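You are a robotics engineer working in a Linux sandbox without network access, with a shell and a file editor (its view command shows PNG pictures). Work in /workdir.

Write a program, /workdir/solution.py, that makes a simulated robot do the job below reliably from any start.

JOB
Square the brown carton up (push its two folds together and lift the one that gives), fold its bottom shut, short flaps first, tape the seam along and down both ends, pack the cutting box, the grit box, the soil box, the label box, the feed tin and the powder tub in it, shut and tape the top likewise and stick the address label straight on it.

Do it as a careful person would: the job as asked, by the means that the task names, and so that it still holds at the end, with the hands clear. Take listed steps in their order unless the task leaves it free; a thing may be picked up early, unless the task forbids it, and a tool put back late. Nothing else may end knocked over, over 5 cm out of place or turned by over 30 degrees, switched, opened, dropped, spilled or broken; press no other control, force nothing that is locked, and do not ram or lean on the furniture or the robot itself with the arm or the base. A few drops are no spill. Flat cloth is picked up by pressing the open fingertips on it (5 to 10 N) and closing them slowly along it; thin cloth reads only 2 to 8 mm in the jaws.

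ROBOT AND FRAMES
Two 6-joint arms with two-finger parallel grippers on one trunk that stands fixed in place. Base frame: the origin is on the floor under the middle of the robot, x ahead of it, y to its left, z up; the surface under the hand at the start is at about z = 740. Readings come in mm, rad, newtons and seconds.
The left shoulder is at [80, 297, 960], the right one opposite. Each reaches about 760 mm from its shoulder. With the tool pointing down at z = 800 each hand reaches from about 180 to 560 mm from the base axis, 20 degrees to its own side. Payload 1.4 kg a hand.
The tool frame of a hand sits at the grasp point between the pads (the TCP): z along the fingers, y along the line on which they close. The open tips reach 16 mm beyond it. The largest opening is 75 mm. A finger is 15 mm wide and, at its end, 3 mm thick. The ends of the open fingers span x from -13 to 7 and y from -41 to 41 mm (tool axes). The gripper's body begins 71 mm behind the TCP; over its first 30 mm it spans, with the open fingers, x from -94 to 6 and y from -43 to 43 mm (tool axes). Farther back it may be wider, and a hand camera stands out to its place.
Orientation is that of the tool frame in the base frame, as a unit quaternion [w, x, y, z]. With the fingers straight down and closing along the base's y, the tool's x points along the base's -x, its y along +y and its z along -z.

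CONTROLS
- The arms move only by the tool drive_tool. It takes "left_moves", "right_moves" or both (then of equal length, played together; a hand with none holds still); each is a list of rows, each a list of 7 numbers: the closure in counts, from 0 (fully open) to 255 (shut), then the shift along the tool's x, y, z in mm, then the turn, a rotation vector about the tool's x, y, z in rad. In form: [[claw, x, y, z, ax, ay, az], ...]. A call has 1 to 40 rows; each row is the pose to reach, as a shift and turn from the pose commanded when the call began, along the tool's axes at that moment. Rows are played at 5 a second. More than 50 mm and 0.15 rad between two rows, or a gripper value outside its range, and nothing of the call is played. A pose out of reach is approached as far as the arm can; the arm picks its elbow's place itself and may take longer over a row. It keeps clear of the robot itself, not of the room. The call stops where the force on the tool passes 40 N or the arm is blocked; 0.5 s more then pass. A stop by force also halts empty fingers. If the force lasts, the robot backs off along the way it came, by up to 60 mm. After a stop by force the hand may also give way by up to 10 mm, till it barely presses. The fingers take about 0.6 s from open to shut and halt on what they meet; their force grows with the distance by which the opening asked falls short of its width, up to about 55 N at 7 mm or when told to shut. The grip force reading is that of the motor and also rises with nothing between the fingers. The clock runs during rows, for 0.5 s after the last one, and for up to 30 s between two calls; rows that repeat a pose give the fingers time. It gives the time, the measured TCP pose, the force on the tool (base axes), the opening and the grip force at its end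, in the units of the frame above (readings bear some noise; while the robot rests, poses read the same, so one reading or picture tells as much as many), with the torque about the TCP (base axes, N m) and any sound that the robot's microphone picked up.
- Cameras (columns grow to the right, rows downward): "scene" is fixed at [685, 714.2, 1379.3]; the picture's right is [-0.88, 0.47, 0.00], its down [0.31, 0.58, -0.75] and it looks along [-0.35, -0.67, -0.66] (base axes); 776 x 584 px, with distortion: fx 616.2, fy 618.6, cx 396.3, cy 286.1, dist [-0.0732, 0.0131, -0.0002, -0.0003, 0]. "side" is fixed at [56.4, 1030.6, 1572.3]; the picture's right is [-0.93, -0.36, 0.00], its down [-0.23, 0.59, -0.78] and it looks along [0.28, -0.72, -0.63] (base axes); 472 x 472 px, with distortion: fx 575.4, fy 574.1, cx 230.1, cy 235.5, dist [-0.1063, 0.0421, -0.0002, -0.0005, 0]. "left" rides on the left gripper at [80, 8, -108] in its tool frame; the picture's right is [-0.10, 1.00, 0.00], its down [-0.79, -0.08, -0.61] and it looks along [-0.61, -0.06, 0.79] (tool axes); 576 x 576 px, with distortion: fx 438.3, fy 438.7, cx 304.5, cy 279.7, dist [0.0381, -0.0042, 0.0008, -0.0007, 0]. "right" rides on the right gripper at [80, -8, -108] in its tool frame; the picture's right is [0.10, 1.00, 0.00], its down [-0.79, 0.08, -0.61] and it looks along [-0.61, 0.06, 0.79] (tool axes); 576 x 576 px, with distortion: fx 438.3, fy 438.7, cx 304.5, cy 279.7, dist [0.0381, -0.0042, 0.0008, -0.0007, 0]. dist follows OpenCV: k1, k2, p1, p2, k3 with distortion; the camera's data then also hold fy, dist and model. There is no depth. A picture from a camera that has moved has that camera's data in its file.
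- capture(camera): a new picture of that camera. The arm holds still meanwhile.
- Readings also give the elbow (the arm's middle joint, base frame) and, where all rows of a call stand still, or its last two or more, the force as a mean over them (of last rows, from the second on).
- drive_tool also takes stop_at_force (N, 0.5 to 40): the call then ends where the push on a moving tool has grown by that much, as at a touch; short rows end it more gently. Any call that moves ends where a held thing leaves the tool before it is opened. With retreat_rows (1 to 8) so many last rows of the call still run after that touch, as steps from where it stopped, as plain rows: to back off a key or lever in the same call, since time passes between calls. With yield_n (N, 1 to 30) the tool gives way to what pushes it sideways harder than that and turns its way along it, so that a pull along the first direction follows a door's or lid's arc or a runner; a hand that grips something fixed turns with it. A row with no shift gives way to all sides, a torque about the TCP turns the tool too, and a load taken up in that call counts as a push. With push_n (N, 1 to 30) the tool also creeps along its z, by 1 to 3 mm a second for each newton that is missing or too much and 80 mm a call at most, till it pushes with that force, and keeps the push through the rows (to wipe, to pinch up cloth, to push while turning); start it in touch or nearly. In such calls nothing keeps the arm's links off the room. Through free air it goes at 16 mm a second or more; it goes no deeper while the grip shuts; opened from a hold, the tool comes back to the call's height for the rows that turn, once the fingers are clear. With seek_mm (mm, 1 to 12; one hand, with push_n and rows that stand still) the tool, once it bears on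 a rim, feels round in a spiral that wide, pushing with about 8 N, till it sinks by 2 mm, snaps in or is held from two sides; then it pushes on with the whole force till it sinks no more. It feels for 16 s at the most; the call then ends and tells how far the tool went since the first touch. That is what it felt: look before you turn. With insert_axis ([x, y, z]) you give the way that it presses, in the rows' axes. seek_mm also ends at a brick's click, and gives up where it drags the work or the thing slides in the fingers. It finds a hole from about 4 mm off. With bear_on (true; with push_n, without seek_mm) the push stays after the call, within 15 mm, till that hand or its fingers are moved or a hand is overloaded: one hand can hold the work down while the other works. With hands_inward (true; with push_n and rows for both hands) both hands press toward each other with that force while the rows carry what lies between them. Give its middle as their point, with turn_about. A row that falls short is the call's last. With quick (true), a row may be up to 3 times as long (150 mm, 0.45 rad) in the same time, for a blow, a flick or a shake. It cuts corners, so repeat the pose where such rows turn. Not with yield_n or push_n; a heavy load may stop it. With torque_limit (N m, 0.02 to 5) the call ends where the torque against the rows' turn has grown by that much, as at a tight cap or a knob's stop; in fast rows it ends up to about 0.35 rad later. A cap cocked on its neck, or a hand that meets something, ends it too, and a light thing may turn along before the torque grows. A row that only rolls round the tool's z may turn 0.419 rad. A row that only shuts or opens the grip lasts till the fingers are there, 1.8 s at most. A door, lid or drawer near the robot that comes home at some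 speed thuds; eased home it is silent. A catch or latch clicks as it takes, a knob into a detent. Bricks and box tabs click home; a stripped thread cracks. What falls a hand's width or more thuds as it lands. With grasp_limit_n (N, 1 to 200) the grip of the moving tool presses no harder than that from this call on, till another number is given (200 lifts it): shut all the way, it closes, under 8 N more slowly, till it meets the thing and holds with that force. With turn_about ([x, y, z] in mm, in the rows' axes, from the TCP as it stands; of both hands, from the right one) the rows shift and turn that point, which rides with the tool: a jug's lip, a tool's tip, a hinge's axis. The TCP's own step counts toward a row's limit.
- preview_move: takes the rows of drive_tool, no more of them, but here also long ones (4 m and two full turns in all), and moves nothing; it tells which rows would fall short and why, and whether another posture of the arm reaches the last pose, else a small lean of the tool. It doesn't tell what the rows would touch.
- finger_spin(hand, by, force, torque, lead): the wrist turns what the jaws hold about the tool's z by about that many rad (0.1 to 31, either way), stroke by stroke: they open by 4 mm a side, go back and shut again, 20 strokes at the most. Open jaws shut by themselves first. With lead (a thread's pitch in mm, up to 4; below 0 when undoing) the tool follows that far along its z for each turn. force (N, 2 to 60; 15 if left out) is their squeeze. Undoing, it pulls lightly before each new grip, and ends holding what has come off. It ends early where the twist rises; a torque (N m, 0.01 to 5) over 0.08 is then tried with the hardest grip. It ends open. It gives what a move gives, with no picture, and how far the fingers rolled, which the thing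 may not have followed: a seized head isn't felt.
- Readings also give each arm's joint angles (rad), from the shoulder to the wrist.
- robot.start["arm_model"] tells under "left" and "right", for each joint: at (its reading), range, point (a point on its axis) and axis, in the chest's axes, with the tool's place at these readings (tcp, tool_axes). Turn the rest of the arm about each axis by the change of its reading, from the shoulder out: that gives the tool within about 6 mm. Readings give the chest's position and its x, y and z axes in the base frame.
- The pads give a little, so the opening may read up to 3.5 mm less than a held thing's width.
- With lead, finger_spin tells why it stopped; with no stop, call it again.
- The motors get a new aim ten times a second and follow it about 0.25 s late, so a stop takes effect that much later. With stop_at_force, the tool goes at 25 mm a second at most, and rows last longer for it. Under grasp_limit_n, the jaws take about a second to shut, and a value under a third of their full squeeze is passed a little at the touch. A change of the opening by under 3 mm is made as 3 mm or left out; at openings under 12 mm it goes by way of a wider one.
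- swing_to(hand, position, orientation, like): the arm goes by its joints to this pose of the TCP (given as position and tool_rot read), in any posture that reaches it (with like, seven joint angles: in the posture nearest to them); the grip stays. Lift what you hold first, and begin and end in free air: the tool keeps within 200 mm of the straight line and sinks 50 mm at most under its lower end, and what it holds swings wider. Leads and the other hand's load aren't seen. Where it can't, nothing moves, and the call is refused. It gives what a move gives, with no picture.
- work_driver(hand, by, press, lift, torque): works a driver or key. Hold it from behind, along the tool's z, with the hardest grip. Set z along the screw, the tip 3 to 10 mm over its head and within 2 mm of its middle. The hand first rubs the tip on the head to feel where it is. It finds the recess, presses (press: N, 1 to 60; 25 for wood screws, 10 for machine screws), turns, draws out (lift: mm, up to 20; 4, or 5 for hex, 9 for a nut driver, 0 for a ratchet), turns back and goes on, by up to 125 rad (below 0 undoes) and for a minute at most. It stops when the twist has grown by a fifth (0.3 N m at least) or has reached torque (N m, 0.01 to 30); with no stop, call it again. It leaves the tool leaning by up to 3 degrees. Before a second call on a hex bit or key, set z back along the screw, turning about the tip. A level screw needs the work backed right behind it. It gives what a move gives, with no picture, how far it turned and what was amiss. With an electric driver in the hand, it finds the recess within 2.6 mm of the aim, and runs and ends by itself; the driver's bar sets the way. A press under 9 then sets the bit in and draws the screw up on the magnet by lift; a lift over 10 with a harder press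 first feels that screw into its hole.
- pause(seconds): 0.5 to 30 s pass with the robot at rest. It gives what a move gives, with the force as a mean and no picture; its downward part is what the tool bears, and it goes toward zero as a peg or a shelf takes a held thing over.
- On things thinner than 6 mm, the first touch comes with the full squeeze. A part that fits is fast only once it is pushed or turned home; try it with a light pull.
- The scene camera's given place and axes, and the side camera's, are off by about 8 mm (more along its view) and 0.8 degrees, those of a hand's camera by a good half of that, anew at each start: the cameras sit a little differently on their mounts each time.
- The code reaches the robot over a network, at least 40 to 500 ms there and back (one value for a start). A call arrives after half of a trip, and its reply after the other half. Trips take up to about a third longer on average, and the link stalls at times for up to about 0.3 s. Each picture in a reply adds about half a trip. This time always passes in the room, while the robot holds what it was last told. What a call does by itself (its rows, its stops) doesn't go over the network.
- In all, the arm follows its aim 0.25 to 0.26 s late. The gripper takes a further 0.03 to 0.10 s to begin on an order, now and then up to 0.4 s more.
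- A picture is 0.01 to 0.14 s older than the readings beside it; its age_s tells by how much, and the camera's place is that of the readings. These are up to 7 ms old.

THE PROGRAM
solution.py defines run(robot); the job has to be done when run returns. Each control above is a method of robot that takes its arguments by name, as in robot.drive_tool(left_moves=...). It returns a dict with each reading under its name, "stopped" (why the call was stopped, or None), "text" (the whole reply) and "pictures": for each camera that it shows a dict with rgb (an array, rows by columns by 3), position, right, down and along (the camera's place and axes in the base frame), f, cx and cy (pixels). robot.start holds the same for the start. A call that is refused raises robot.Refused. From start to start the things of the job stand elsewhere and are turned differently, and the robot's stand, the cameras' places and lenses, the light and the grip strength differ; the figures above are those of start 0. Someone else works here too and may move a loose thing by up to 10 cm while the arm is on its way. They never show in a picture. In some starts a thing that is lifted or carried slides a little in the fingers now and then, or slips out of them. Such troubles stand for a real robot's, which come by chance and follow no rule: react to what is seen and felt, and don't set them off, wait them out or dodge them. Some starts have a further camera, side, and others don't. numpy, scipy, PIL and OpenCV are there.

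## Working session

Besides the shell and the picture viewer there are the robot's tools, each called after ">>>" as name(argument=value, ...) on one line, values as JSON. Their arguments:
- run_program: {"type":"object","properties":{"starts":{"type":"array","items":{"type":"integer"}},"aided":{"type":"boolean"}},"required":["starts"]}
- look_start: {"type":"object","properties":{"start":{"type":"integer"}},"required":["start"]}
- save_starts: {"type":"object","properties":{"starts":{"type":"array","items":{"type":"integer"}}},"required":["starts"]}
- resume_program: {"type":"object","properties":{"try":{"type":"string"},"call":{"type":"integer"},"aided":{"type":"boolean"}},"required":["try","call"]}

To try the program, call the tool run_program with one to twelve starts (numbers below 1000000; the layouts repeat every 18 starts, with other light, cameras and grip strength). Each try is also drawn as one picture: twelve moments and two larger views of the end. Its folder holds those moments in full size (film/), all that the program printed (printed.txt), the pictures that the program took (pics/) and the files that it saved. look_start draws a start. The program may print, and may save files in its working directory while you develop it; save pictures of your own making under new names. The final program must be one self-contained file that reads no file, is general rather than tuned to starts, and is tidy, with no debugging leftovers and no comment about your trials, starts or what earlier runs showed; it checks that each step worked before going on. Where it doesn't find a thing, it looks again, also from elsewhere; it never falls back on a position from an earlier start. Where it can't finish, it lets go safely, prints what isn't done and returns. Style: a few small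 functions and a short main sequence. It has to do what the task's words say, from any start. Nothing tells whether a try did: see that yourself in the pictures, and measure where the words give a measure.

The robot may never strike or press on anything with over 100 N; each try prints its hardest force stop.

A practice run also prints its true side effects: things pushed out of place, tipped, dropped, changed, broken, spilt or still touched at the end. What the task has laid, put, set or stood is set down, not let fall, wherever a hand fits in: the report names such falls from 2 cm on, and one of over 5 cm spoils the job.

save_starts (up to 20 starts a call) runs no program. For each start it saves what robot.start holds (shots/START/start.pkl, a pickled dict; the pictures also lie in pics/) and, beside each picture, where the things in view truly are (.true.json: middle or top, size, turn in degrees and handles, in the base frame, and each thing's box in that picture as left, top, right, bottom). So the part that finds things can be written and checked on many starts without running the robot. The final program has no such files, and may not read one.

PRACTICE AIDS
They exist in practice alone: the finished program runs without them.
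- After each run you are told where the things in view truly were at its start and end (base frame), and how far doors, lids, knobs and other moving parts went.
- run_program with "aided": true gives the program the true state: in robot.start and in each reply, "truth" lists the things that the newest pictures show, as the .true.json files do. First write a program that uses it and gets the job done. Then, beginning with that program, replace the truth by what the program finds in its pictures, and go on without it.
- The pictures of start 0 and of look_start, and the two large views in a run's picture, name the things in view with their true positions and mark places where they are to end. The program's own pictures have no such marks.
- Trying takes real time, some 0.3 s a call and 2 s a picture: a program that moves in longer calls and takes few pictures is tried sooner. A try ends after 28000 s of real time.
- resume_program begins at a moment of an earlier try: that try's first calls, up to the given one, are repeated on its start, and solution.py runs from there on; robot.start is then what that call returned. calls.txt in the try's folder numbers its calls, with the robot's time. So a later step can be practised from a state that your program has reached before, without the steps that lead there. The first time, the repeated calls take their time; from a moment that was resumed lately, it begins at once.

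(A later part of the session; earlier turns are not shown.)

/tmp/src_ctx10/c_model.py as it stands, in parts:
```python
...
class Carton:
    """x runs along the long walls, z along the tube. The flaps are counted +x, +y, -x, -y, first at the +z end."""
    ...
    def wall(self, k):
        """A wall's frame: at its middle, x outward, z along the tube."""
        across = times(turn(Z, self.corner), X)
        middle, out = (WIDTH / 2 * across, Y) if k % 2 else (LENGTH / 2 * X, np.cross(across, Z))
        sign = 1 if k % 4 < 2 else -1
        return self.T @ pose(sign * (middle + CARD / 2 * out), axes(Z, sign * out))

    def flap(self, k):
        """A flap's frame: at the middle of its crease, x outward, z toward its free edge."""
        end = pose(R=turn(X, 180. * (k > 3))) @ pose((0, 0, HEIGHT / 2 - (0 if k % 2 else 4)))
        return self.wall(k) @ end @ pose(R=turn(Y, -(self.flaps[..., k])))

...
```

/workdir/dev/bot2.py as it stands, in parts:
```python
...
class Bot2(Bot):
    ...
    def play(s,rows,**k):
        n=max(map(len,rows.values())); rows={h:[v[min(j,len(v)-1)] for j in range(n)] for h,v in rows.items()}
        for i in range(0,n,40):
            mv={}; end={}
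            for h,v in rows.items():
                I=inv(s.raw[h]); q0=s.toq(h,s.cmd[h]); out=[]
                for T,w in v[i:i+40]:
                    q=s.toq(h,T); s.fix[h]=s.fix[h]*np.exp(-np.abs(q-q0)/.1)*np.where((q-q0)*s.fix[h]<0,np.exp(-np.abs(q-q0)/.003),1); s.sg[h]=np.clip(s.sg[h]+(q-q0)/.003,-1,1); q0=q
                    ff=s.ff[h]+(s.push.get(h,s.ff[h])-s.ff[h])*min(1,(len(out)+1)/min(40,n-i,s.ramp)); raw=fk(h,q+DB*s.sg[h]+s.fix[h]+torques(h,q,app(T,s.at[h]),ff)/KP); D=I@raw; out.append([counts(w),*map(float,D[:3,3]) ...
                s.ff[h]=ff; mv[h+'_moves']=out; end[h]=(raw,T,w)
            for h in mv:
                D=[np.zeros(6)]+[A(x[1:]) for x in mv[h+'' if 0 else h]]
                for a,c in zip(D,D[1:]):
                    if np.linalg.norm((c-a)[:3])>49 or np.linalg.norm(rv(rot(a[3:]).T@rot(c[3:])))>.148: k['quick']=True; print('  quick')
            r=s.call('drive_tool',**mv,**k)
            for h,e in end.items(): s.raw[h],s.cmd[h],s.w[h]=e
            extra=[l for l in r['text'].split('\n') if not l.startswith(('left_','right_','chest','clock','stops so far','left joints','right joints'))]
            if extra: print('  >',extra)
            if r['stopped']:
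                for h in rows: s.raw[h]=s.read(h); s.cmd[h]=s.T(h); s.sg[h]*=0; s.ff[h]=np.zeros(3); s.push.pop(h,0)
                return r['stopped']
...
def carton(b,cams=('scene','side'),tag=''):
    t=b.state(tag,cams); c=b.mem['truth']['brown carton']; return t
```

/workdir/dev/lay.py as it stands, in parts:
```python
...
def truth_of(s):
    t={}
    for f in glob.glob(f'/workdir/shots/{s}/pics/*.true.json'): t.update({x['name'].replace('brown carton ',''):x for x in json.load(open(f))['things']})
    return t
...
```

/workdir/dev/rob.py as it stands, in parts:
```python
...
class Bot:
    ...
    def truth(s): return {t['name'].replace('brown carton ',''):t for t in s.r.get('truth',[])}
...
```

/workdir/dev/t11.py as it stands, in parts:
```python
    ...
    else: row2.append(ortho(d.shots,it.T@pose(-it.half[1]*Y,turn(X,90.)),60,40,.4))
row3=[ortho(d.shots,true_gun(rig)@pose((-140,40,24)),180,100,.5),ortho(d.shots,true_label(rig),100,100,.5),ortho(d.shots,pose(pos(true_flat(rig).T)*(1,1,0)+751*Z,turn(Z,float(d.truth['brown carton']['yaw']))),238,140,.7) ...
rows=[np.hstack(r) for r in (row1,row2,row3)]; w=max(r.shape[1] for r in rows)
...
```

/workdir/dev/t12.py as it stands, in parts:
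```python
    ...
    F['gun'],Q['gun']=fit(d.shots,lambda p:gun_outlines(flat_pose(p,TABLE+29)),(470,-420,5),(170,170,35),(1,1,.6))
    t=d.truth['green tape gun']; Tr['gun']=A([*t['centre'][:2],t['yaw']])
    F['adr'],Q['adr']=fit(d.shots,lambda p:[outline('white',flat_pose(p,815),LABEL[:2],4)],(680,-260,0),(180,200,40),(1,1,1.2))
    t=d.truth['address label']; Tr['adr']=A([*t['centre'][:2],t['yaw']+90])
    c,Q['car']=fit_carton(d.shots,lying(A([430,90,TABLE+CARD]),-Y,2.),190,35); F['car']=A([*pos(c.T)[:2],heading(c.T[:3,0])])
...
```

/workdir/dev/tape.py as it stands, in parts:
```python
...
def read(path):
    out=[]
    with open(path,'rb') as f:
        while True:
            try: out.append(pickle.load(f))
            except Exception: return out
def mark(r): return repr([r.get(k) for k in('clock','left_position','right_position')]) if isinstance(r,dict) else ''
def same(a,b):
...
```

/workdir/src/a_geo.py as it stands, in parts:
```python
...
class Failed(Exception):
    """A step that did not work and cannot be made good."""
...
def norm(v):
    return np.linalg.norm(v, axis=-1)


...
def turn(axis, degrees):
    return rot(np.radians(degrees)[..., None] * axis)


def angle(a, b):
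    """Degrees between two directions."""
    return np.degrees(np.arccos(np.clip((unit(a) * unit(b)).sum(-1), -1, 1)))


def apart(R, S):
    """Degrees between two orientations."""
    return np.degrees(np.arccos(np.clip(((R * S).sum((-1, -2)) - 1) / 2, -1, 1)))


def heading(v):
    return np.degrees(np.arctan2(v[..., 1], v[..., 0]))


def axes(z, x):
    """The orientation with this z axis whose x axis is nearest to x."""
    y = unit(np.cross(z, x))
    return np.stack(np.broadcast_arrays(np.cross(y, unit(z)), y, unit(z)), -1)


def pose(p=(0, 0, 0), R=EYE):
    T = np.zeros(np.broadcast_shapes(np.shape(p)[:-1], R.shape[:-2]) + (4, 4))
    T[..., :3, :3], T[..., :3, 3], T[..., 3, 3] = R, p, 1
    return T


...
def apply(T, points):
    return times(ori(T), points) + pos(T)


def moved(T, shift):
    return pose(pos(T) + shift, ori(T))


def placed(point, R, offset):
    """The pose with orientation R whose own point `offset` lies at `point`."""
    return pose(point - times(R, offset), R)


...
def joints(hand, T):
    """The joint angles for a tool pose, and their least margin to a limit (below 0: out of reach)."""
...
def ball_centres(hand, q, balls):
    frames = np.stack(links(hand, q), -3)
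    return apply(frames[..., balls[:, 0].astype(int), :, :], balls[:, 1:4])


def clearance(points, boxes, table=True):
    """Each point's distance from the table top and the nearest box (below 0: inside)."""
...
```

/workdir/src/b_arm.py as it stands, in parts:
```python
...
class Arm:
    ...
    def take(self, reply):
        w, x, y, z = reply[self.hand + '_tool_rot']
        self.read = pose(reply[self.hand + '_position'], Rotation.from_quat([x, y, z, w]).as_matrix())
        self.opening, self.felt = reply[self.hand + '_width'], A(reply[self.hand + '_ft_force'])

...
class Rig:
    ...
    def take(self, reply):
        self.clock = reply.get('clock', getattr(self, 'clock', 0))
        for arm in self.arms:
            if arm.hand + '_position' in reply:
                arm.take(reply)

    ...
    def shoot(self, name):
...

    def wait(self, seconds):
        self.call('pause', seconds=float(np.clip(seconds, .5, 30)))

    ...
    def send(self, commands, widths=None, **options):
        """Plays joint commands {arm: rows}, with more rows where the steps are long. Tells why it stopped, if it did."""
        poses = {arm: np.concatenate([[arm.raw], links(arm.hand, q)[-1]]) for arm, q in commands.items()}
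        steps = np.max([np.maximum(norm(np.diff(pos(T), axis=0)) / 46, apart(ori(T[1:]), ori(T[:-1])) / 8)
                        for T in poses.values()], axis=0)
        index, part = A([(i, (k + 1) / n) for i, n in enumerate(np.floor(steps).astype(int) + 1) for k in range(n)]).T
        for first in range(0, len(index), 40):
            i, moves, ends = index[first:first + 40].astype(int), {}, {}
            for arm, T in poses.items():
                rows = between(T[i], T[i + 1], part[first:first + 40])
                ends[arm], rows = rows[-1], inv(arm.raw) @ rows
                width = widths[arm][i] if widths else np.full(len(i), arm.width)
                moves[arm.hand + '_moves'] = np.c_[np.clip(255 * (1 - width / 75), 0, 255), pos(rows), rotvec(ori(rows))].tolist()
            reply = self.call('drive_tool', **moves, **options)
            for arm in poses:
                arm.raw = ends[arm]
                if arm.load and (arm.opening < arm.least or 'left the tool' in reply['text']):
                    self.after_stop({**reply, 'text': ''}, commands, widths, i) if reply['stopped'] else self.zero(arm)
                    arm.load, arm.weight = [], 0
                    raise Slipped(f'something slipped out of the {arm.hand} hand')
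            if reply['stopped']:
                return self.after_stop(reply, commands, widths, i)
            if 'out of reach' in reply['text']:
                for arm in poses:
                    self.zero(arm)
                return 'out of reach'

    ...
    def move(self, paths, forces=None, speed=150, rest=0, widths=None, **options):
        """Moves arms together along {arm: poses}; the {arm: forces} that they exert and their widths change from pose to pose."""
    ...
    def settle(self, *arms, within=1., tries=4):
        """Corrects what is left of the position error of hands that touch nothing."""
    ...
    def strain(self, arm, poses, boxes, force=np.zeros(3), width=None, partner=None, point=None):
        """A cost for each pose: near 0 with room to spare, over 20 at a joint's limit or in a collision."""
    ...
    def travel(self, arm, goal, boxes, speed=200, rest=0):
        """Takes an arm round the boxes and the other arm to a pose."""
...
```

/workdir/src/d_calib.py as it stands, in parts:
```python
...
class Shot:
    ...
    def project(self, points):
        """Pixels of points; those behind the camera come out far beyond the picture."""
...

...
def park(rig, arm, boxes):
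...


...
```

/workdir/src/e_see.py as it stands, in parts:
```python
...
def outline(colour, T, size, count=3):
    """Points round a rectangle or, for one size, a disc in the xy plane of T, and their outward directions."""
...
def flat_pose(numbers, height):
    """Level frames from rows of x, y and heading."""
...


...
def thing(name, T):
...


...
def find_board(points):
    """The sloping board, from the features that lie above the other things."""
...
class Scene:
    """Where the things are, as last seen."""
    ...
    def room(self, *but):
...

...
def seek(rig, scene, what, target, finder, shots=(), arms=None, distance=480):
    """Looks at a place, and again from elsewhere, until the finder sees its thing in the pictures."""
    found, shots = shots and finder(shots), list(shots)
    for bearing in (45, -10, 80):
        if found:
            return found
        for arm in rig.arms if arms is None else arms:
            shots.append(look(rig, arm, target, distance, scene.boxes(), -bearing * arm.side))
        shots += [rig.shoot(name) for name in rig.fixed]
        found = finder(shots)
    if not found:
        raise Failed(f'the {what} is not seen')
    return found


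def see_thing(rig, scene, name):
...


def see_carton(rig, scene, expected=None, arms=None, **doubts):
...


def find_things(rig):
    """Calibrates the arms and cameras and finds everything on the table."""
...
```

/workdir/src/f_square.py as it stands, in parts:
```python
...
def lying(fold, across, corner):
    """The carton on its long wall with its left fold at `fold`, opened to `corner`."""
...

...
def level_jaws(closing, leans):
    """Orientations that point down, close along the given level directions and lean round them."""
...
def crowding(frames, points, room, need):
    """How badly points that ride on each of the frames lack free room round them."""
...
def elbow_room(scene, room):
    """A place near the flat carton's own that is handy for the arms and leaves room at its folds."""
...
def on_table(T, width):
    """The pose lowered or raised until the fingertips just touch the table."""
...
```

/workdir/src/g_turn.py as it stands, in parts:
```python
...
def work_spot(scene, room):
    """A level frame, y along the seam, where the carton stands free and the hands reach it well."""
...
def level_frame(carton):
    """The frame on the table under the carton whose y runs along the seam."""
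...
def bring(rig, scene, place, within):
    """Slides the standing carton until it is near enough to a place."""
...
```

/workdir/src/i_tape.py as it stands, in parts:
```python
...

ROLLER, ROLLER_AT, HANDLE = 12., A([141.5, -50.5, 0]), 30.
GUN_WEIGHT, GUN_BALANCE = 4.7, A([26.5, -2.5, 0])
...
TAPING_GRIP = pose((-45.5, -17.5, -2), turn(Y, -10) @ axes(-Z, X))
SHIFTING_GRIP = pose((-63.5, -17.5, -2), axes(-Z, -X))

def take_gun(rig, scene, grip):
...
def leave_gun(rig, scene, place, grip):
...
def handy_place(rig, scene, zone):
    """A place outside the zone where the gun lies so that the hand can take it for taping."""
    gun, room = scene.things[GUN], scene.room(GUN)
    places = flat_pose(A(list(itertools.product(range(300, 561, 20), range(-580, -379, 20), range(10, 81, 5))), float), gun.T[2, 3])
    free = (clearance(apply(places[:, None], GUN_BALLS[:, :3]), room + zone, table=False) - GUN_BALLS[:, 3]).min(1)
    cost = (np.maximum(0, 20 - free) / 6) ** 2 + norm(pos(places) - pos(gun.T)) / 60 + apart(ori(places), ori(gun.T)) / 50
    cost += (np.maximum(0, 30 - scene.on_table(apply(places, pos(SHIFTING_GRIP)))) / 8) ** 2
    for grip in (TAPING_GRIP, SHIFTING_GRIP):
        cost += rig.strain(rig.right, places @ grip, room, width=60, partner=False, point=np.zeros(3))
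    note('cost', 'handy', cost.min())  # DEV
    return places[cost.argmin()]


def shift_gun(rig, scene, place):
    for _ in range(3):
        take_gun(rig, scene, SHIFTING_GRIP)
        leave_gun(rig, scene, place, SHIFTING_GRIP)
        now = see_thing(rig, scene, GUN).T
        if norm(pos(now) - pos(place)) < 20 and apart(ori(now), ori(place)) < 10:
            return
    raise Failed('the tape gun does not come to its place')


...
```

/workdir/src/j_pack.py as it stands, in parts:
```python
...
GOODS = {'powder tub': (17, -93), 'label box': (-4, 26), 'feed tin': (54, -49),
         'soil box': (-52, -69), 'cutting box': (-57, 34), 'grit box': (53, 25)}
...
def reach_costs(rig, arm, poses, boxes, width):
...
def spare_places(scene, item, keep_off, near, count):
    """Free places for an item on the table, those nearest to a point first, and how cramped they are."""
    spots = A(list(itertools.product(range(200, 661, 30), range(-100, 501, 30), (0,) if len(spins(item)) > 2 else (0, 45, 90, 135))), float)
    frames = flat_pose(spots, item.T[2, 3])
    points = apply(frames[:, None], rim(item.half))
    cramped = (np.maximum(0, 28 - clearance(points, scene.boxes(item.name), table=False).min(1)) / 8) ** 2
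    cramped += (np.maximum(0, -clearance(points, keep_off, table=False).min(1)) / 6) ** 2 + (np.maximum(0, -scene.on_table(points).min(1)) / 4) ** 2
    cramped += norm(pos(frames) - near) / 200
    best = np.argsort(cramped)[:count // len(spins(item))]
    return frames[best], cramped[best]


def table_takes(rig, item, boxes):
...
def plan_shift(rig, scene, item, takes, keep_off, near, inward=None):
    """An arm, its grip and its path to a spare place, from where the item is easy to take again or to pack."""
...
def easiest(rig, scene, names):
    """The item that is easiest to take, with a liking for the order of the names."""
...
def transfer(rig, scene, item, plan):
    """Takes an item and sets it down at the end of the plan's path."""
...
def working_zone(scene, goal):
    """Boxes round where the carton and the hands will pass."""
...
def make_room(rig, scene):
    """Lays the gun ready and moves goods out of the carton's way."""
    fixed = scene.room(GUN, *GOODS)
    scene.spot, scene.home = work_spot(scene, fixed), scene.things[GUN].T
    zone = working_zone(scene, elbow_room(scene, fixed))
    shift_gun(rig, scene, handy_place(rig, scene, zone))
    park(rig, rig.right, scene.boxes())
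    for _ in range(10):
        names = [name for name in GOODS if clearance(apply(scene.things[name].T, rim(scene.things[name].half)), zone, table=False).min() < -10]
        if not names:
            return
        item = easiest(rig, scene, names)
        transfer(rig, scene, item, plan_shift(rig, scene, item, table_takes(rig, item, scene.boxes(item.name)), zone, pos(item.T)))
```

```bash
cd /workdir; sed -i 's/A(\[141.5, -50.5, 0\]), 30\./A([141.5, -50.5, 0]), 23./' src/i_tape.py; cat > src/k_label.py <<'EOF'


# ---------------------------------------------------------------- the address label
# Its frame lies in its middle: x from the end that juts out of the feeder along its length, z up.

BITE = (13 - LABEL[0] / 2) * X
PICKING = A([(-35, 0, 0), (0, 0, 0), (0, 0, 8), (-12, 0, 30), (-40, 0, 60), (-70, 0, 90)], float)
LAYING = A([(10, 60, 14), (9, 38, 14), (2, 22, 22), (-3, 14, 26)], float)       # run, rise and the hand's pitch


def label_grip(pitch, slant):
    """The hand's pose in the label's frame, with one finger over and one under its free end."""
    return placed(BITE, turn(Z, slant) @ turn(Y, pitch) @ axes(X, Y), TIP)


def picking_path(rig, scene):
    """The hand's poses that pinch the label and draw it off the feeder, and their slant to it."""
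    ways = A(list(itertools.product(range(20, 41, 3), range(-24, 25, 6))), float)
    paths = scene.things[FEEDER].T @ LABEL_AT @ pose(PICKING)[:, None] @ label_grip(*ways.T)
    costs = reach_costs(rig, rig.right, paths, scene.room(), 30).max(0) + norm((ways - (25, 0)) / (8, 10)) ** 2
    note('cost', 'pick', costs.min(), ways[costs.argmin()])  # DEV
    return paths[:, costs.argmin()], ways[costs.argmin(), 1]


def label_place(frame):
    """Where the label belongs on a carton that stands at a level frame: along the middle of the far long flap."""
    return frame @ pose((FLAP / 2, 0, TABLE + HEIGHT + CARD), turn(Z, 90.))


def laying_path(place, slant):
    """The hand's poses that let the label's drooping end touch first and then lower the rest."""
    return place[..., None, :, :] @ pose(LAYING[:, :1] * X + LAYING[:, 1:2] * Z) @ label_grip(LAYING[:, 2], slant)


def labelling_spot(rig, scene):
    """A place for the carton that is clear of the hand at the feeder and handy for laying the label."""
    path, slant = picking_path(rig, scene)
    spots = A(list(itertools.product(range(340, 461, 15), range(-30, 121, 15), range(92, 114, 7))), float)
    frames, balls = flat_pose(spots - (0, 0, 90), 0), rig.right.balls(30)
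    hand = apply(inv(frames)[:, None, None], ball_centres('right', joints('right', path)[0], balls))
    free = (clearance(hand, [box(pose(TABLE * Z), (180, 250, 210))], table=False) - balls[:, 4]).min((1, 2))
    cost = reach_costs(rig, rig.right, laying_path(label_place(frames), slant), scene.room(), 0).max(1) + (np.maximum(0, 25 - free) / 6) ** 2
    cost += crowding(frames, rim(A([90, 160])), scene.room(), 25) + (np.maximum(0, 95 - scene.on_table(pos(frames))) / 8) ** 2
    cost += norm((spots - (390, 20, 100)) / (50, 60, 15)) ** 2
    note('cost', 'lay', cost.min(), spots[cost.argmin()])  # DEV
    return frames[cost.argmin()]


def take_label(rig, scene):
    arm = rig.right
    see_thing(rig, scene, FEEDER)
    path, slant = picking_path(rig, scene)
    arm.width, arm.point = 30, TIP
    rig.travel(arm, path[0], scene.boxes())
    rig.settle(arm)
    rig.move({arm: path[1]}, speed=40)
    rig.settle(arm, tries=2)
    rig.move({arm: path[2]}, widths={arm: 0}, rest=4)
    rig.move({arm: path[3:]}, speed=50)
    arm.load, arm.least = [(0, 0, 60, 40), (0, 0, 95, 40)], -9
    return slant


def label_in_hand(rig, scene, slant):
    """How the label lies in the fingers, against how it should."""
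    due = rig.right.T @ inv(label_grip(0., slant))

    def finder(shots):
        numbers, quality = fit(shots, lambda n: [outline('white', due @ placed(BITE, turn(Y, n[:, 3]), BITE) @ flat_pose(n, 0), LABEL, 5)],
                               (0, 0, 0, 11), (12, 20, 14, 14), (1, 1, 1, 1), (7, 4, 2.5, 1.6), (6, 12, 8, 8))
        note('label', numbers, quality, shots)  # DEV
        return Record(T=flat_pose(numbers, 0)) if quality > .2 else None
    return seek(rig, scene, 'address label', pos(due), finder, arms=[rig.left], distance=330).T


def dab(rig, arm, R, points, stay=False):
    """Presses the fingertips on each of the points."""
    path = placed(np.repeat(points, 3, 0) + np.tile([8, 0, 8], len(points))[:, None] * Z, R, TIP)
    forces = np.tile([0, -7, 0], len(points))[:, None] * Z
    rig.move({arm: path[:len(path) - stay]}, {arm: forces[:len(path) - stay]}, speed=60)


def stick_label(rig, scene, slant):
    """Lays the label down; the left hand presses it on while the right lets go."""
    left, right = rig.arms
    place, boxes = label_place(level_frame(scene.carton)), scene.boxes()
    rig.travel(right, laying_path(place, slant)[0], boxes, speed=120)
    rig.settle(right)
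    path = laying_path(place @ inv(label_in_hand(rig, scene, slant)), slant)
    right.load = []
    for T in path:
        rig.move({right: T}, speed=30)
        rig.settle(right, tries=2)
    spots = apply(place, np.linspace(47, -47, 7)[:, None] * X)
    turns = level_jaws(place[:3, 1], np.arange(-40, 41, 10))
    left.width, left.point = 38, TIP
    costs = sum(rig.strain(left, placed(p, turns, TIP), boxes, -7 * Z) for p in spots[[0, 3]]) + (angle(turns[:, :, 2], -Z) / 20) ** 2
    R = turns[costs.argmin()]
    rig.travel(left, placed(spots[0] + 25 * Z, R, TIP), boxes)
    dab(rig, left, R, spots[:4], stay=True)
    rig.move({right: path[-1]}, widths={right: 8}, rest=3)
    rig.move({right: moved(path[-1], A([-25 * place[:3, 0], 35 * Z - 60 * place[:3, 0]]))}, speed=30)
    park(rig, right, boxes)
    dab(rig, left, R, spots[3:])
    rig.move({left: moved(left.aim, 50 * Z)})


def label_carton(rig, scene):
    bring(rig, scene, scene.spot, 15)
    stick_label(rig, scene, take_label(rig, scene))
    place = label_place(level_frame(see_carton(rig, scene, shift=40)))

    def finder(shots):
        numbers, quality = fit(shots, lambda n: [outline('white', place @ flat_pose(n, 0), LABEL, 5)], (0, 0, 0), (60, 60, 45), (1, 1, 1))
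        note('label', numbers, quality, shots)  # DEV
        return Record(shift=norm(numbers[:2]), turn=abs(numbers[2])) if quality > .2 else None
    off = seek(rig, scene, 'label on the carton', pos(place), finder, arms=[rig.left], distance=330)
    if off.shift > 20 or off.turn > 8:
        raise Failed(f'the label sits {off.shift:.0f} mm and {off.turn:.0f} degrees off')


def put_gun_back(rig, scene):
    """Moves the carton over to where it is to be labelled and the gun to its own place."""
    handy, scene.things[GUN].T = scene.things[GUN].T, scene.home
    scene.spot = labelling_spot(rig, scene)
    scene.things[GUN].T = handy
    bring(rig, scene, scene.spot, 15)
    shift_gun(rig, scene, scene.home)
EOF
cat > src/l_job.py <<'EOF'


# ---------------------------------------------------------------- the job

STEPS = (make_room, square_up, stand_on_end, shut_bottom, turn_upright, pack, shut_top, put_gun_back, label_carton)


def clear_hands(rig, scene):
    for arm in rig.arms:
        park(rig, arm, scene.boxes())


def run(robot):
    rig = Rig(robot)
    scene = find_things(rig)
    for step in STEPS:
        step(rig, scene)
    clear_hands(rig, scene)
EOF
cat > dev/aid.py <<'EOF'
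# practice helpers
import resource,copy
LOG=Record(rig=None,gauge=np.eye(4),line=[],keep=True,verbose=False)
def out(*a):
    flush(); print(*a)
def flush():
    if LOG.line: print('    '+' '.join(LOG.line)); LOG.line=[]
def ints(v): return ' '.join(f'{x:.0f}' for x in np.ravel(v)).replace('-0','0')
_call=Rig.call
def call(s,name,**k):
    s.n=getattr(s,'n',0)+1; r=_call(s,name,**k); s.last=r; LOG.rig=s
    for t in r.get('truth',[]) if r.get('pictures') else []: s.__dict__.setdefault('truth',{})[t['name'].replace('brown carton ','')]=dict(t,n=s.n,clock=s.clock)
    if name=='drive_tool':
        extra=[l for l in r['text'].split('\n') if not l.startswith(('left_','right_','chest','clock','stops so far','left joints','right joints'))]
        for l in extra: LOG.line.append(f'<{s.n} '+(l.replace('heard: ','')[:26] if l.startswith('heard') else l[:110]+str([(a.felt.round().tolist(),ints(np.degrees(joints(a.hand,a.read)[0]))) for a in s.arms if a.hand+' hand' in l]))+'>')
    return r
Rig.call=call
TRUE={GUN:'green tape gun',FEEDER:'address label'}
def true_numbers(rig,name):
    t=rig.truth.get(TRUE.get(name,name))
    if not t: return None
    T=pose(t['centre'],turn(Z,float(t['yaw'])+90*(name==FEEDER)))
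    if name==FEEDER: T=T@inv(LABEL_AT)
    return getattr(rig,'gauge',np.eye(4))@T
def truth_of(s):
    import json; t={}
    for f in glob.glob(f'/workdir/shots/{s}/pics/*.true.json'): t.update({x['name'].replace('brown carton ',''):x for x in json.load(open(f))['things']})
    return t
def truth_carton(t):
    th=[v['now'] if k!='back wall' else 180-v['now'] for k,v in t.items() if k.endswith('wall')]
    c=Carton(pose(),np.mean(th) if th else 2); P=[];Q=[]
    for k,n in enumerate(('right','back','left','front')):
        key=n+' wall' if n!='front' else 'brown carton'
        if key in t: P.append(pos(c.wall(k))); Q.append(t[key]['centre'])
        for j,e in ((k,'bottom'),(k+4,'top')):
            if f'{n} {e} flap' in t:
                v=t[f'{n} {e} flap']; c.flaps[j]=v['now']; P+=[pos(c.flap(j)),apply(c.flap(j),43*Z)]; Q+=[v['pivot'],v['centre']]
    P,Q=A(P),A(Q); R=Rotation.align_vectors(Q-Q.mean(0),P-P.mean(0))[0].as_matrix(); c.T=pose(Q.mean(0)-R@P.mean(0),R); return c
def true_carton(rig,shoot=False):
    if shoot: [rig.shoot(c) for c in rig.fixed]
    last=max(v.get('clock',0) for v in rig.truth.values()); t={k:v for k,v in rig.truth.items() if v.get('clock',0)>last-(.1 if shoot else 9)}; c=truth_carton(t)
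    for j in range(8):
        k=('right','back','left','front')[j%4]+(' bottom flap',' top flap')[j//4]
        if k not in t and k in rig.truth: c.flaps[j]=rig.truth[k]['now']
    c.T=getattr(rig,'gauge',np.eye(4))@c.T; return c
def slim(shots):
    o=[]
    for s in shots:
        c=copy.copy(s); c.__dict__={k:v for k,v in vars(s).items() if k not in('spots','looks')}; c.rgb=cv2.imencode('.png',s.rgb)[1]; o.append(c)
    return o
def fat(shots):
    for s in shots: s.rgb=cv2.imdecode(s.rgb,1)
    return shots
def keep(kind,shots,**d):
    rig=LOG.rig
    if LOG.keep and len(shots)<20: pickle.dump(Record(shots=slim(shots),**d),open(f'/workdir/dev/looks/{rig.tag}_{rig.n:04}_{kind}.pkl','wb'))
def note(kind,*a):
    rig=LOG.rig
    if rig is None: return
    has=bool(getattr(rig,'truth',None)) and hasattr(rig,'gauge')
    try:
        if kind=='cost':
            if a[1]>4 or LOG.verbose or len(a)>2 or a[0][-1]=='>': LOG.line.append(f'{a[0]}:{a[1]:.0f}'+(f'({ints(a[2])})' if len(a)>2 else ''))
        elif kind=='thing':
            name,n,q,shots=a; T=true_numbers(rig,name) if has else None
            e=[0,0,0] if T is None else [*(n[:2]-pos(T)[:2]),0 if SIZES[name][0]==SIZES[name][1] else (n[2]-heading(T[:3,0])+90)%180-90]
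            if len(shots)<20 and (np.abs(e).max()>2.5 or q<.22 or LOG.verbose): LOG.line.append(f'[{name[:7]} {rig.n} e{ints(e)} q{100*q:.0f}/{len(shots)}]')
            keep('thing',shots,name=name,found=n,quality=q,true=T)
        elif kind=='carton':
            c,guess,q,shots=a; t=true_carton(rig) if has else c; up=slice(0,4) if c.T[2,2]>0 else slice(4,8); lyingc=abs(c.T[2,2])<.5
            out(f'  c{rig.n} at {ints(pos(t.T)[:2])} h{heading(t.T[:3,0])%180:.0f} k{t.corner:.0f}'+(f' f[{ints(t.flaps)}]' if t.corner>20 else '')+f' | guess {ints((pos(guess.T)-pos(t.T)))} r{apart(ori(guess.T),ori(t.T)):.0f} | seen {ints(pos(c.T)-pos(t.T))} r{apart(ori(c.T),ori(t.T)):.0f} k{c.corner-t.corner:.0f}'+('' if lyingc else f' f[{ints((c.flaps-t.flaps)[up])}]')+f' q{100*q:.0f}/{len(shots)}')
            keep('carton',shots,found=c,guess=guess,quality=q,true=t)
        elif kind=='label':
            LOG.line.append(f'[label {ints(a[0])} q{100*a[1]:.0f}]'); keep('label',a[2],found=a[0],quality=a[1])
        elif kind=='grip':
            if abs(a[1]-a[2])>3.5: LOG.line.append(f'[grip {a[0]} {a[1]:.0f}/{a[2]:.0f}]')
        else: LOG.line.append(f'[{kind} '+' '.join(ints(x) if not isinstance(x,str) else x for x in a)+']')
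    except Exception as e: out('note failed',kind,repr(e))
def stamp(r): return f"{r.get('clock',0):.2f}_{r['left_position'][0]:.1f}_{r['right_position'][0]:.1f}"
def save(rig,scene,i,**more):
    if 'left_position' not in rig.last or 'clock' not in rig.last: rig.wait(.5)
    d={k:v for k,v in vars(rig).items() if k not in('robot','last','shots')}; pickle.dump((d,scene,i,more),open(f'/workdir/dev/states/{rig.tag}_{i}_{rig.n}_{stamp(rig.last)}.pkl','wb'))
def load(robot,pat=None):
    f=sorted(glob.glob(f'/workdir/dev/states/{pat or "*_"+stamp(robot.start)}.pkl'),key=os.path.getmtime)[-1]
    d,scene,i,more=pickle.load(open(f,'rb')); rig=Rig.__new__(Rig); rig.__dict__.update(d); rig.robot=robot; rig.errors={n:rig.error[k] for n,k in SLOTS.items()}; [setattr(a,'error',rig.errors[a.hand]) for a in rig.arms]
    if robot: rig.take(robot.start); rig.last=robot.start
    LOG.rig=rig; return rig,scene,i
def begin(robot):
    if robot.start.get('clock',0)>0: return load(robot)
    rig=Rig(robot); rig.truth={t['name'].replace('brown carton ',''):dict(t,n=0) for t in robot.start.get('truth',[])}
    cam=robot.start['pictures']['scene']['position']; rig.tag=f'{int(round(cam[0]*10))}'
    scene=find_things(rig); c=pos(scene.carton.T)
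    lay=int(np.argmin([norm(A(truth_of(i).get('brown carton',{'centre':[0]*3})['centre'])[:2]+[0,-85]-c[:2])+sum(norm(A(truth_of(i)[n]['centre'])-pos(scene.things[n].T)) if n in truth_of(i) else 15 for n in GOODS) for i in range(18)]))
    rig.tag=f'{lay:02}-{rig.tag}'
    if rig.truth:
        names=[n for n in SIZES if true_numbers(rig,n) is not None and n!=FEEDER]; f=A([pos(scene.things[n].T) for n in names]+[c]); t=A([pos(true_numbers(rig,n)) for n in names]+[pos(true_carton(rig).T)]); f[:,2]=t[:,2]=0
        R=Rotation.align_vectors(f-f.mean(0),t-t.mean(0))[0].as_matrix(); rig.gauge=pose(f.mean(0)-R@t.mean(0),R); worst=norm(apply(rig.gauge,t)-f).max()
    else: worst=0
    out(f'=== {rig.tag} cams {rig.fixed} y{cam[1]:.0f} worst {worst:.0f} near {scene.near:.0f}'); return rig,scene,0
def play(robot,stop=99):
    t0=time.time(); rig,scene,first=begin(robot)
    try:
        for i,step in list(enumerate(STEPS))[first:stop]:
            save(rig,scene,i); out(f'{i} {step.__name__} @{rig.n}'); step(rig,scene)
        save(rig,scene,min(stop,len(STEPS)))
        if stop>=len(STEPS): clear_hands(rig,scene)
        out('DONE',end:='')
    except Failed as e: out('FAILED',rig.n,repr(e))
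    finally: out(f'  end @{rig.n} sim {rig.clock:.0f} real {time.time()-t0:.0f} cpu {time.process_time():.0f} mem {resource.getrusage(0).ru_maxrss//1024}')
    return rig,scene
def snap(rig,c):
    p=rig.shoot(c); rig.__dict__.setdefault('shots',[]).append(p); return p
def sheet(ps,cols=4,h=400,name='a'):
    ims=[np.ascontiguousarray((p.rgb if hasattr(p,'rgb') else p)[...,::-1]) for p in ps]; ims=[cv2.resize(i,(i.shape[1]*h//i.shape[0],h),interpolation=cv2.INTER_AREA) for i in ims]
    rows=[np.hstack(ims[i:i+cols]) for i in range(0,len(ims),cols)]; w=max(r.shape[1] for r in rows)
    cv2.imwrite(f'/workdir/pics/{name}.png',np.vstack([np.pad(r,((0,0),(0,w-r.shape[1]),(0,0))) for r in rows]))
def drawn(shot,*sets):
    im=shot.rgb.copy()
    for bs,col in sets:
        for b in bs:
            P=shot.project(apply(b.T,A(list(itertools.product((-1,1),repeat=3)))*b.half)); cv2.polylines(im,[cv2.convexHull(np.int32(P.clip(-3000,3000)))],True,col)
    return im
def looks(pat):
    for f in sorted(glob.glob(f'/workdir/dev/looks/{pat}.pkl')):
        d=pickle.load(open(f,'rb')); fat(d.shots); d.file=os.path.basename(f)[:-4]; yield d
def brief(rig,tag='',*arms):
    out(f'{tag} [{rig.n}]',' | '.join(f"{a.hand[0]} {ints(apply(a.T,a.point))} e{ints(apply(a.T,a.point)-apply(a.aim,a.point))} r{apart(ori(a.T),ori(a.aim)):.0f} F{ints(a.felt)} w{a.opening:.0f}" for a in arms or rig.arms))
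def dirs(p): return [(int(heading(T[:3,2])),int(angle(T[:3,2],-Z)),int(heading(T[:3,0]))) for T in p]
def dataset(pat="*",k=0,n=1):
    for f in sorted(glob.glob(f"/workdir/dev/set/{pat}.pkl"))[k::n]: yield pickle.load(open(f,'rb'))
EOF
cat > dev/lib.py <<'EOF'
import glob,pickle,time,os
os.environ['OPENBLAS_NUM_THREADS']='1'
for f in sorted(glob.glob('/workdir/src/[a-y]_*.py')): exec(compile(open(f).read(),f,'exec'))
np.set_printoptions(precision=1,suppress=True,linewidth=170); cv2.setNumThreads(1)
exec(compile(open('/workdir/dev/aid.py').read(),'aid.py','exec'))
EOF
cat > solution.py <<'EOF'
import sys; sys.path.insert(0,'/workdir/dev')
def run(robot):
    import contextlib, traceback, os
    with open(f'/workdir/dev/log_{os.getpid()}.txt','a',buffering=1) as f, contextlib.redirect_stdout(f):
        try:
            import exp
            exp.run(robot)
        except Exception: traceback.print_exc(file=f)
EOF
cat > dev/exp.py <<'EOF'
from lib import *
def run(robot):
    play(robot)
EOF
mkdir -p dev/looks dev/states; rm -rf dev/tapes/* dev/st_*.pkl dev/sv_*; cd dev; cat > t15.py <<'EOF'
from lib import *
import sys
# dry planning on the stored surveys
base=pickle.load(open('/workdir/shots/0/start.pkl','rb'))
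class Fake:
    start=base; Refused=KeyError
    def swing_to(s,**k): return {}
for d in dataset("*",int(sys.argv[1]),int(sys.argv[2])):
    rig=Rig(Fake()); rig.truth=d.truth; LOG.rig=rig; LOG.verbose=True; t0=time.time()
    scene=Scene(find_board(d.points)); scene.things={n:thing(n,true_numbers(rig,n)) for n in SIZES}
    t=d.truth['brown carton']; across=turn(Z,float(t['yaw']))@X; scene.carton=lying(A(t['centre'])*[1,1,0]+(TABLE+CARD)*Z-120*across,across,2.)
    points = np.vstack([apply(item.T, rim(item.half)) for item in scene.things.values()])
    scene.near, scene.left = min(points[:, 0].min(), scene.carton.T[0, 3] - 120), points[:, 1].max()
    fixed = scene.room(GUN, *GOODS); scene.spot=work_spot(scene,fixed); goal=elbow_room(scene,fixed); zone=working_zone(scene,goal); gun=scene.things[GUN]; home=gun.T
    LOG.line.append(f'{d.layout} near {scene.near:.0f} goal {ints(pos(goal.T)[:2])} spot {ints(pos(scene.spot)[:2])} home:{rig.strain(rig.right,(home@SHIFTING_GRIP)[None],scene.room(GUN),width=53,partner=False,point=np.zeros(3))[0]:.0f}')
    gun.T=handy_place(rig,scene,zone); LOG.line.append(f'({ints(pos(gun.T)[:2])} {heading(gun.T[:3,0]):.0f})')
    for _ in range(6):
        names = [name for name in GOODS if clearance(apply(scene.things[name].T, rim(scene.things[name].half)), zone, table=False).min() < -10]
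        if not names: break
        item = easiest(rig, scene, names); p=plan_shift(rig, scene, item, table_takes(rig, item, scene.boxes(item.name)), zone, pos(item.T))
        LOG.line.append(f'{item.name[:4]}{p.arm.hand[0]}:{p.cost:.0f}({ints(pos(item.T)[:2])}>{ints(pos(p.place)[:2])})'); item.T=p.place
    LOG.line.append(f'then {ints(pos(elbow_room(scene,scene.room()).T)[:2])}')
    gun.T=home; scene.things={n:scene.things[n] for n in (GUN,FEEDER)}; labelling_spot(rig,scene); LOG.line.append(f't{time.time()-t0:.0f}'); flush()
EOF
python t15.py 0 2 > o1 & python t15.py 1 2 > o2; wait; cat o1 o2
```

```text
    0 near 230 goal 389 -134 spot 402 -60 home:0 handy:1 (380 -500 25) then 389 -134 pick:38(38 0) lay:0(385 60 99) t0
    1 near 226 goal 366 -134 spot 412 -60 home:0 handy:2 (560 -440 45) powdl:5(551 -21>530 140) feedl:5(525 59>560 50) then 366 -134 pick:35(38 0) lay:0(385 15 99) t1
    3 near 253 goal 373 -136 spot 412 -60 home:0 handy:2 (460 -480 35) then 373 -136 pick:40(38 6) lay:0(370 15 99) t0
    5 near 294 goal 414 -138 spot 412 -60 home:0 handy:2 (540 -480 40) feedl:6(619 29>470 230) then 414 -148 pick:32(38 0) lay:0(400 15 99) t0
    7 near 203 goal 412 -128 spot 412 -60 home:0 handy:2 (460 -480 35) then 392 -128 pick:38(38 0) lay:0(385 15 99) t0
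    9 near 299 goal 419 -130 spot 412 -60 home:0 handy:2 (520 -480 40) then 419 -130 pick:33(38 0) lay:0(400 15 99) t0
    11 near 167 goal 345 -130 spot 392 -50 home:0 handy:1 (340 -500 20) laber:7(292 116>350 170) then 345 -130 pick:37(38 0) lay:0(385 15 99) t1
    13 near 350 goal 435 -170 spot 442 -60 home:77 handy:1 (520 -540 35) label:5(370 52>380 200) gritl:4(453 90>500 110) then 435 -170 pick:32(38 0) lay:1(445 15 99) t1
    15 near 163 goal 345 -170 spot 392 -60 home:0 handy:1 (360 -540 20) powdl:5(509 -31>500 80) label:4(360 82>350 140) then 345 -170 pick:37(38 0) lay:0(385 15 99) t1
    17 near 203 goal 415 -130 spot 412 -60 home:0 handy:3 (300 -480 15) then 415 -130 pick:36(38 0) lay:1(385 60 99) t0
    0 near 230 goal 389 -134 spot 402 -60 home:0 handy:1 (380 -500 25) then 389 -134 pick:38(38 0) lay:0(385 60 99) t0
    2 near 197 goal 345 -170 spot 392 -60 home:0 handy:1 (360 -540 20) then 345 -170 pick:37(38 0) lay:0(385 15 99) t0
    4 near 317 goal 427 -140 spot 422 -60 home:73 handy:1 (540 -500 40) gritl:4(430 145>410 170) then 427 -140 pick:27(38 0) lay:0(415 15 99) t1
    6 near 180 goal 345 -130 spot 382 -30 home:0 handy:2 (340 -500 20) then 345 -130 pick:37(38 0) lay:0(385 30 99) t0
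    8 near 326 goal 430 -134 spot 422 -60 home:60 handy:2 (540 -500 40) then 430 -134 pick:38(38 0) lay:1(430 30 99) t0
    10 near 270 goal 422 -182 spot 412 -60 home:0 handy:1 (480 -580 30) soill:5(485 51>590 80) gritl:8(359 61>350 110) gritl:8(350 110>350 110) gritl:8(350 110>350 110) gritl:8(350 110>350 110) gritl:8(350 110>350 110) then 422 -182 pick:38(38 0) lay:0(385 15 99) t4
    12 near 258 goal 425 -130 spot 412 -60 home:0 handy:1 (460 -500 35) then 425 -130 pick:38(38 0) lay:0(385 15 99) t0
    14 near 294 goal 414 -157 spot 412 -60 home:0 handy:1 (500 -540 35) gritl:4(385 111>320 140) then 414 -157 pick:38(38 0) lay:0(400 15 99) t1
    16 near 280 goal 400 -140 spot 412 -60 home:0 handy:1 (460 -500 35) then 400 -140 pick:38(38 0) lay:0(385 15 99) t0
```

```bash
cd /workdir; cat > dev/ed.py <<'EOF'
def sub(path, old, new, count=1):
    path='/workdir/src/'+path if '/' not in path else path
    s=open(path).read()
    assert old in s, (path, old)
    open(path,'w').write(s.replace(old,new) if count==0 else s.replace(old,new,count))
def swap(path, first, nxt, new):
    path='/workdir/src/'+path if '/' not in path else path
    s=open(path).read(); a=s.index(first); b=s.index(nxt,a+1) if nxt else len(s)
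    open(path,'w').write(s[:a]+new+s[b:])
EOF
cd dev; python - <<'EOF'
from ed import *
sub('i_tape.py',"SHIFTING_GRIP = pose((-63.5, -17.5, -2), axes(-Z, -X))","SHIFTING_GRIPS = pose((-63.5, -17.5, -2), turn(Y, np.arange(0, -50, -8)) @ DOWN)")
sub('i_tape.py',"apply(places, pos(SHIFTING_GRIP))","apply(places, pos(TAPING_GRIP))")
sub('i_tape.py',"(np.maximum(0, 30 - scene.on_table","(np.maximum(0, 45 - scene.on_table")
sub('i_tape.py',"for grip in (TAPING_GRIP, SHIFTING_GRIP):","for grip in (TAPING_GRIP, SHIFTING_GRIPS[2]):")
sub('i_tape.py',"""        take_gun(rig, scene, SHIFTING_GRIP)
        leave_gun(rig, scene, place, SHIFTING_GRIP)
""","""        poses = moved(A([scene.things[GUN].T, place])[:, None] @ SHIFTING_GRIPS, A([0, 55])[:, None, None, None] * Z)
        costs = reach_costs(rig, rig.right, poses, scene.boxes(GUN), 60).max((0, 1)) + np.arange(len(SHIFTING_GRIPS)) / 3
        note('cost', 'gun', costs.min(), costs.argmin())  # DEV
        take_gun(rig, scene, SHIFTING_GRIPS[costs.argmin()])
        leave_gun(rig, scene, place, SHIFTING_GRIPS[costs.argmin()])
""")
sub('k_label.py',"""    paths = scene.things[FEEDER].T @ LABEL_AT @ pose(PICKING)[:, None] @ label_grip(*ways.T)
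    costs = reach_costs(rig, rig.right, paths, scene.room(), 30).max(0)""","""    label = scene.things[FEEDER].T @ LABEL_AT
    paths, body = label @ pose(PICKING)[:, None] @ label_grip(*ways.T), box(label @ pose((30, 0, -40)), (110, 120, 75))
    costs = reach_costs(rig, rig.right, paths, scene.room(FEEDER) + [body], 30).max(0)""")
sub('j_pack.py',"range(200, 661, 30), range(-100, 501, 30)","range(200, 681, 20), range(-100, 501, 20)")
sub('j_pack.py',"(np.maximum(0, 28 - clearance(points, scene.boxes(item.name), table=False).min(1)) / 8) ** 2","(np.maximum(0, 26 - clearance(points, scene.boxes(item.name), table=False).min(1)) / 8) ** 2")
sub('j_pack.py',"clearance(points, keep_off, table=False).min(1)) / 6) ** 2","clearance(points, keep_off, table=False).min(1)) / 4) ** 2")
sub('j_pack.py',"""    for _ in range(10):
        names = [name for name in GOODS if clearance(apply(scene.things[name].T, rim(scene.things[name].half)), zone, table=False).min() < -10]
        if not names:
            return
        item = easiest(rig, scene, names)
        transfer(rig, scene, item, plan_shift(rig, scene, item, table_takes(rig, item, scene.boxes(item.name)), zone, pos(item.T)))
""","""    for _ in range(8):
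        names = [name for name, item in scene.things.items() if name in GOODS and clearance(apply(item.T, rim(item.half)), zone, False).min() < -10]
        if not names:
            return
        item = easiest(rig, scene, names)
        plan = plan_shift(rig, scene, item, table_takes(rig, item, scene.boxes(item.name)), zone, pos(item.T))
        if norm(pos(plan.place) - pos(item.T)) < 15:
            return
        transfer(rig, scene, item, plan)
""")
sub('/workdir/dev/t15.py',"rig.strain(rig.right,(home@SHIFTING_GRIP)[None],scene.room(GUN),width=53,partner=False,point=np.zeros(3))[0]","reach_costs(rig,rig.right,home@SHIFTING_GRIPS,scene.room(GUN),53).min()")
sub('/workdir/dev/t15.py',"; item.T=p.place","; item.T=p.place\n        if _>3: break")
EOF
python t15.py 0 2 > o1 & python t15.py 1 2 > o2; wait; cat o1 o2 | cut -c1-230
```

```text
    0 near 230 goal 389 -134 spot 402 -60 home:0 handy:1 (380 -500 25) then 389 -134 pick:0(26 0) lay:1(370 75 99) t0
    1 near 226 goal 366 -134 spot 412 -60 home:0 handy:2 (560 -440 45) powdl:5(551 -21>540 140) feedl:4(525 59>540 60) then 366 -134 pick:0(26 0) lay:0(370 15 99) t1
    3 near 253 goal 373 -136 spot 412 -60 home:0 handy:2 (460 -480 35) then 373 -136 pick:1(23 6) lay:1(370 75 99) t0
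    5 near 294 goal 414 -138 spot 412 -60 home:0 handy:2 (560 -480 45) feedl:6(619 29>460 240) then 414 -148 pick:0(26 0) lay:0(400 15 99) t0
    7 near 203 goal 412 -128 spot 412 -60 home:0 handy:2 (460 -480 35) then 392 -128 pick:0(26 0) lay:0(385 15 99) t0
    9 near 299 goal 419 -130 spot 412 -60 home:0 handy:2 (520 -480 40) then 419 -130 pick:0(26 0) lay:0(400 15 99) t0
    11 near 167 goal 345 -130 spot 392 -50 home:0 handy:1 (340 -500 20) laber:6(292 116>320 160) then 345 -130 pick:0(26 0) lay:0(385 15 99) t1
    13 near 350 goal 435 -170 spot 442 -60 home:0 handy:1 (540 -560 35) label:5(370 52>380 200) gritl:4(453 90>500 120) then 435 -170 pick:0(26 0) lay:1(445 15 99) t1
    15 near 163 goal 345 -170 spot 392 -60 home:0 handy:1 (360 -540 20) powdl:5(509 -31>500 80) label:4(360 82>360 140) then 345 -170 pick:0(26 0) lay:0(385 15 99) t1
    17 near 203 goal 415 -130 spot 412 -60 home:0 handy:3 (300 -480 15) then 415 -130 pick:0(29 0) lay:1(385 75 106) t0
    0 near 230 goal 389 -134 spot 402 -60 home:0 handy:1 (380 -500 25) then 389 -134 pick:0(26 0) lay:1(370 75 99) t0
    2 near 197 goal 345 -170 spot 392 -60 home:0 handy:1 (360 -540 20) then 345 -170 pick:0(26 0) lay:0(385 15 99) t0
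    4 near 317 goal 427 -140 spot 422 -60 home:0 handy:1 (560 -500 40) gritl:4(430 145>400 160) then 427 -140 pick:0(26 0) lay:0(415 15 99) t1
    6 near 180 goal 345 -130 spot 382 -30 home:0 handy:2 (340 -500 20) then 345 -130 pick:0(26 0) lay:0(385 45 99) t0
    8 near 326 goal 430 -134 spot 422 -60 home:0 handy:2 (560 -480 45) then 430 -134 pick:0(26 0) lay:1(430 60 99) t0
    10 near 270 goal 422 -182 spot 412 -60 home:0 handy:1 (480 -580 30) soill:5(485 51>540 80) gritl:9(359 61>340 120) then 422 -182 pick:0(26 0) lay:0(385 15 99) t1
    12 near 258 goal 425 -130 spot 412 -60 home:0 handy:1 (460 -500 35) then 425 -130 pick:0(26 0) lay:0(385 15 99) t0
    14 near 294 goal 414 -157 spot 412 -60 home:0 handy:1 (500 -540 35) gritl:5(385 111>320 140) then 414 -157 pick:0(26 0) lay:0(400 15 99) t1
    16 near 280 goal 400 -140 spot 412 -60 home:0 handy:1 (460 -500 35) then 400 -140 pick:0(26 0) lay:0(385 15 99) t0
```

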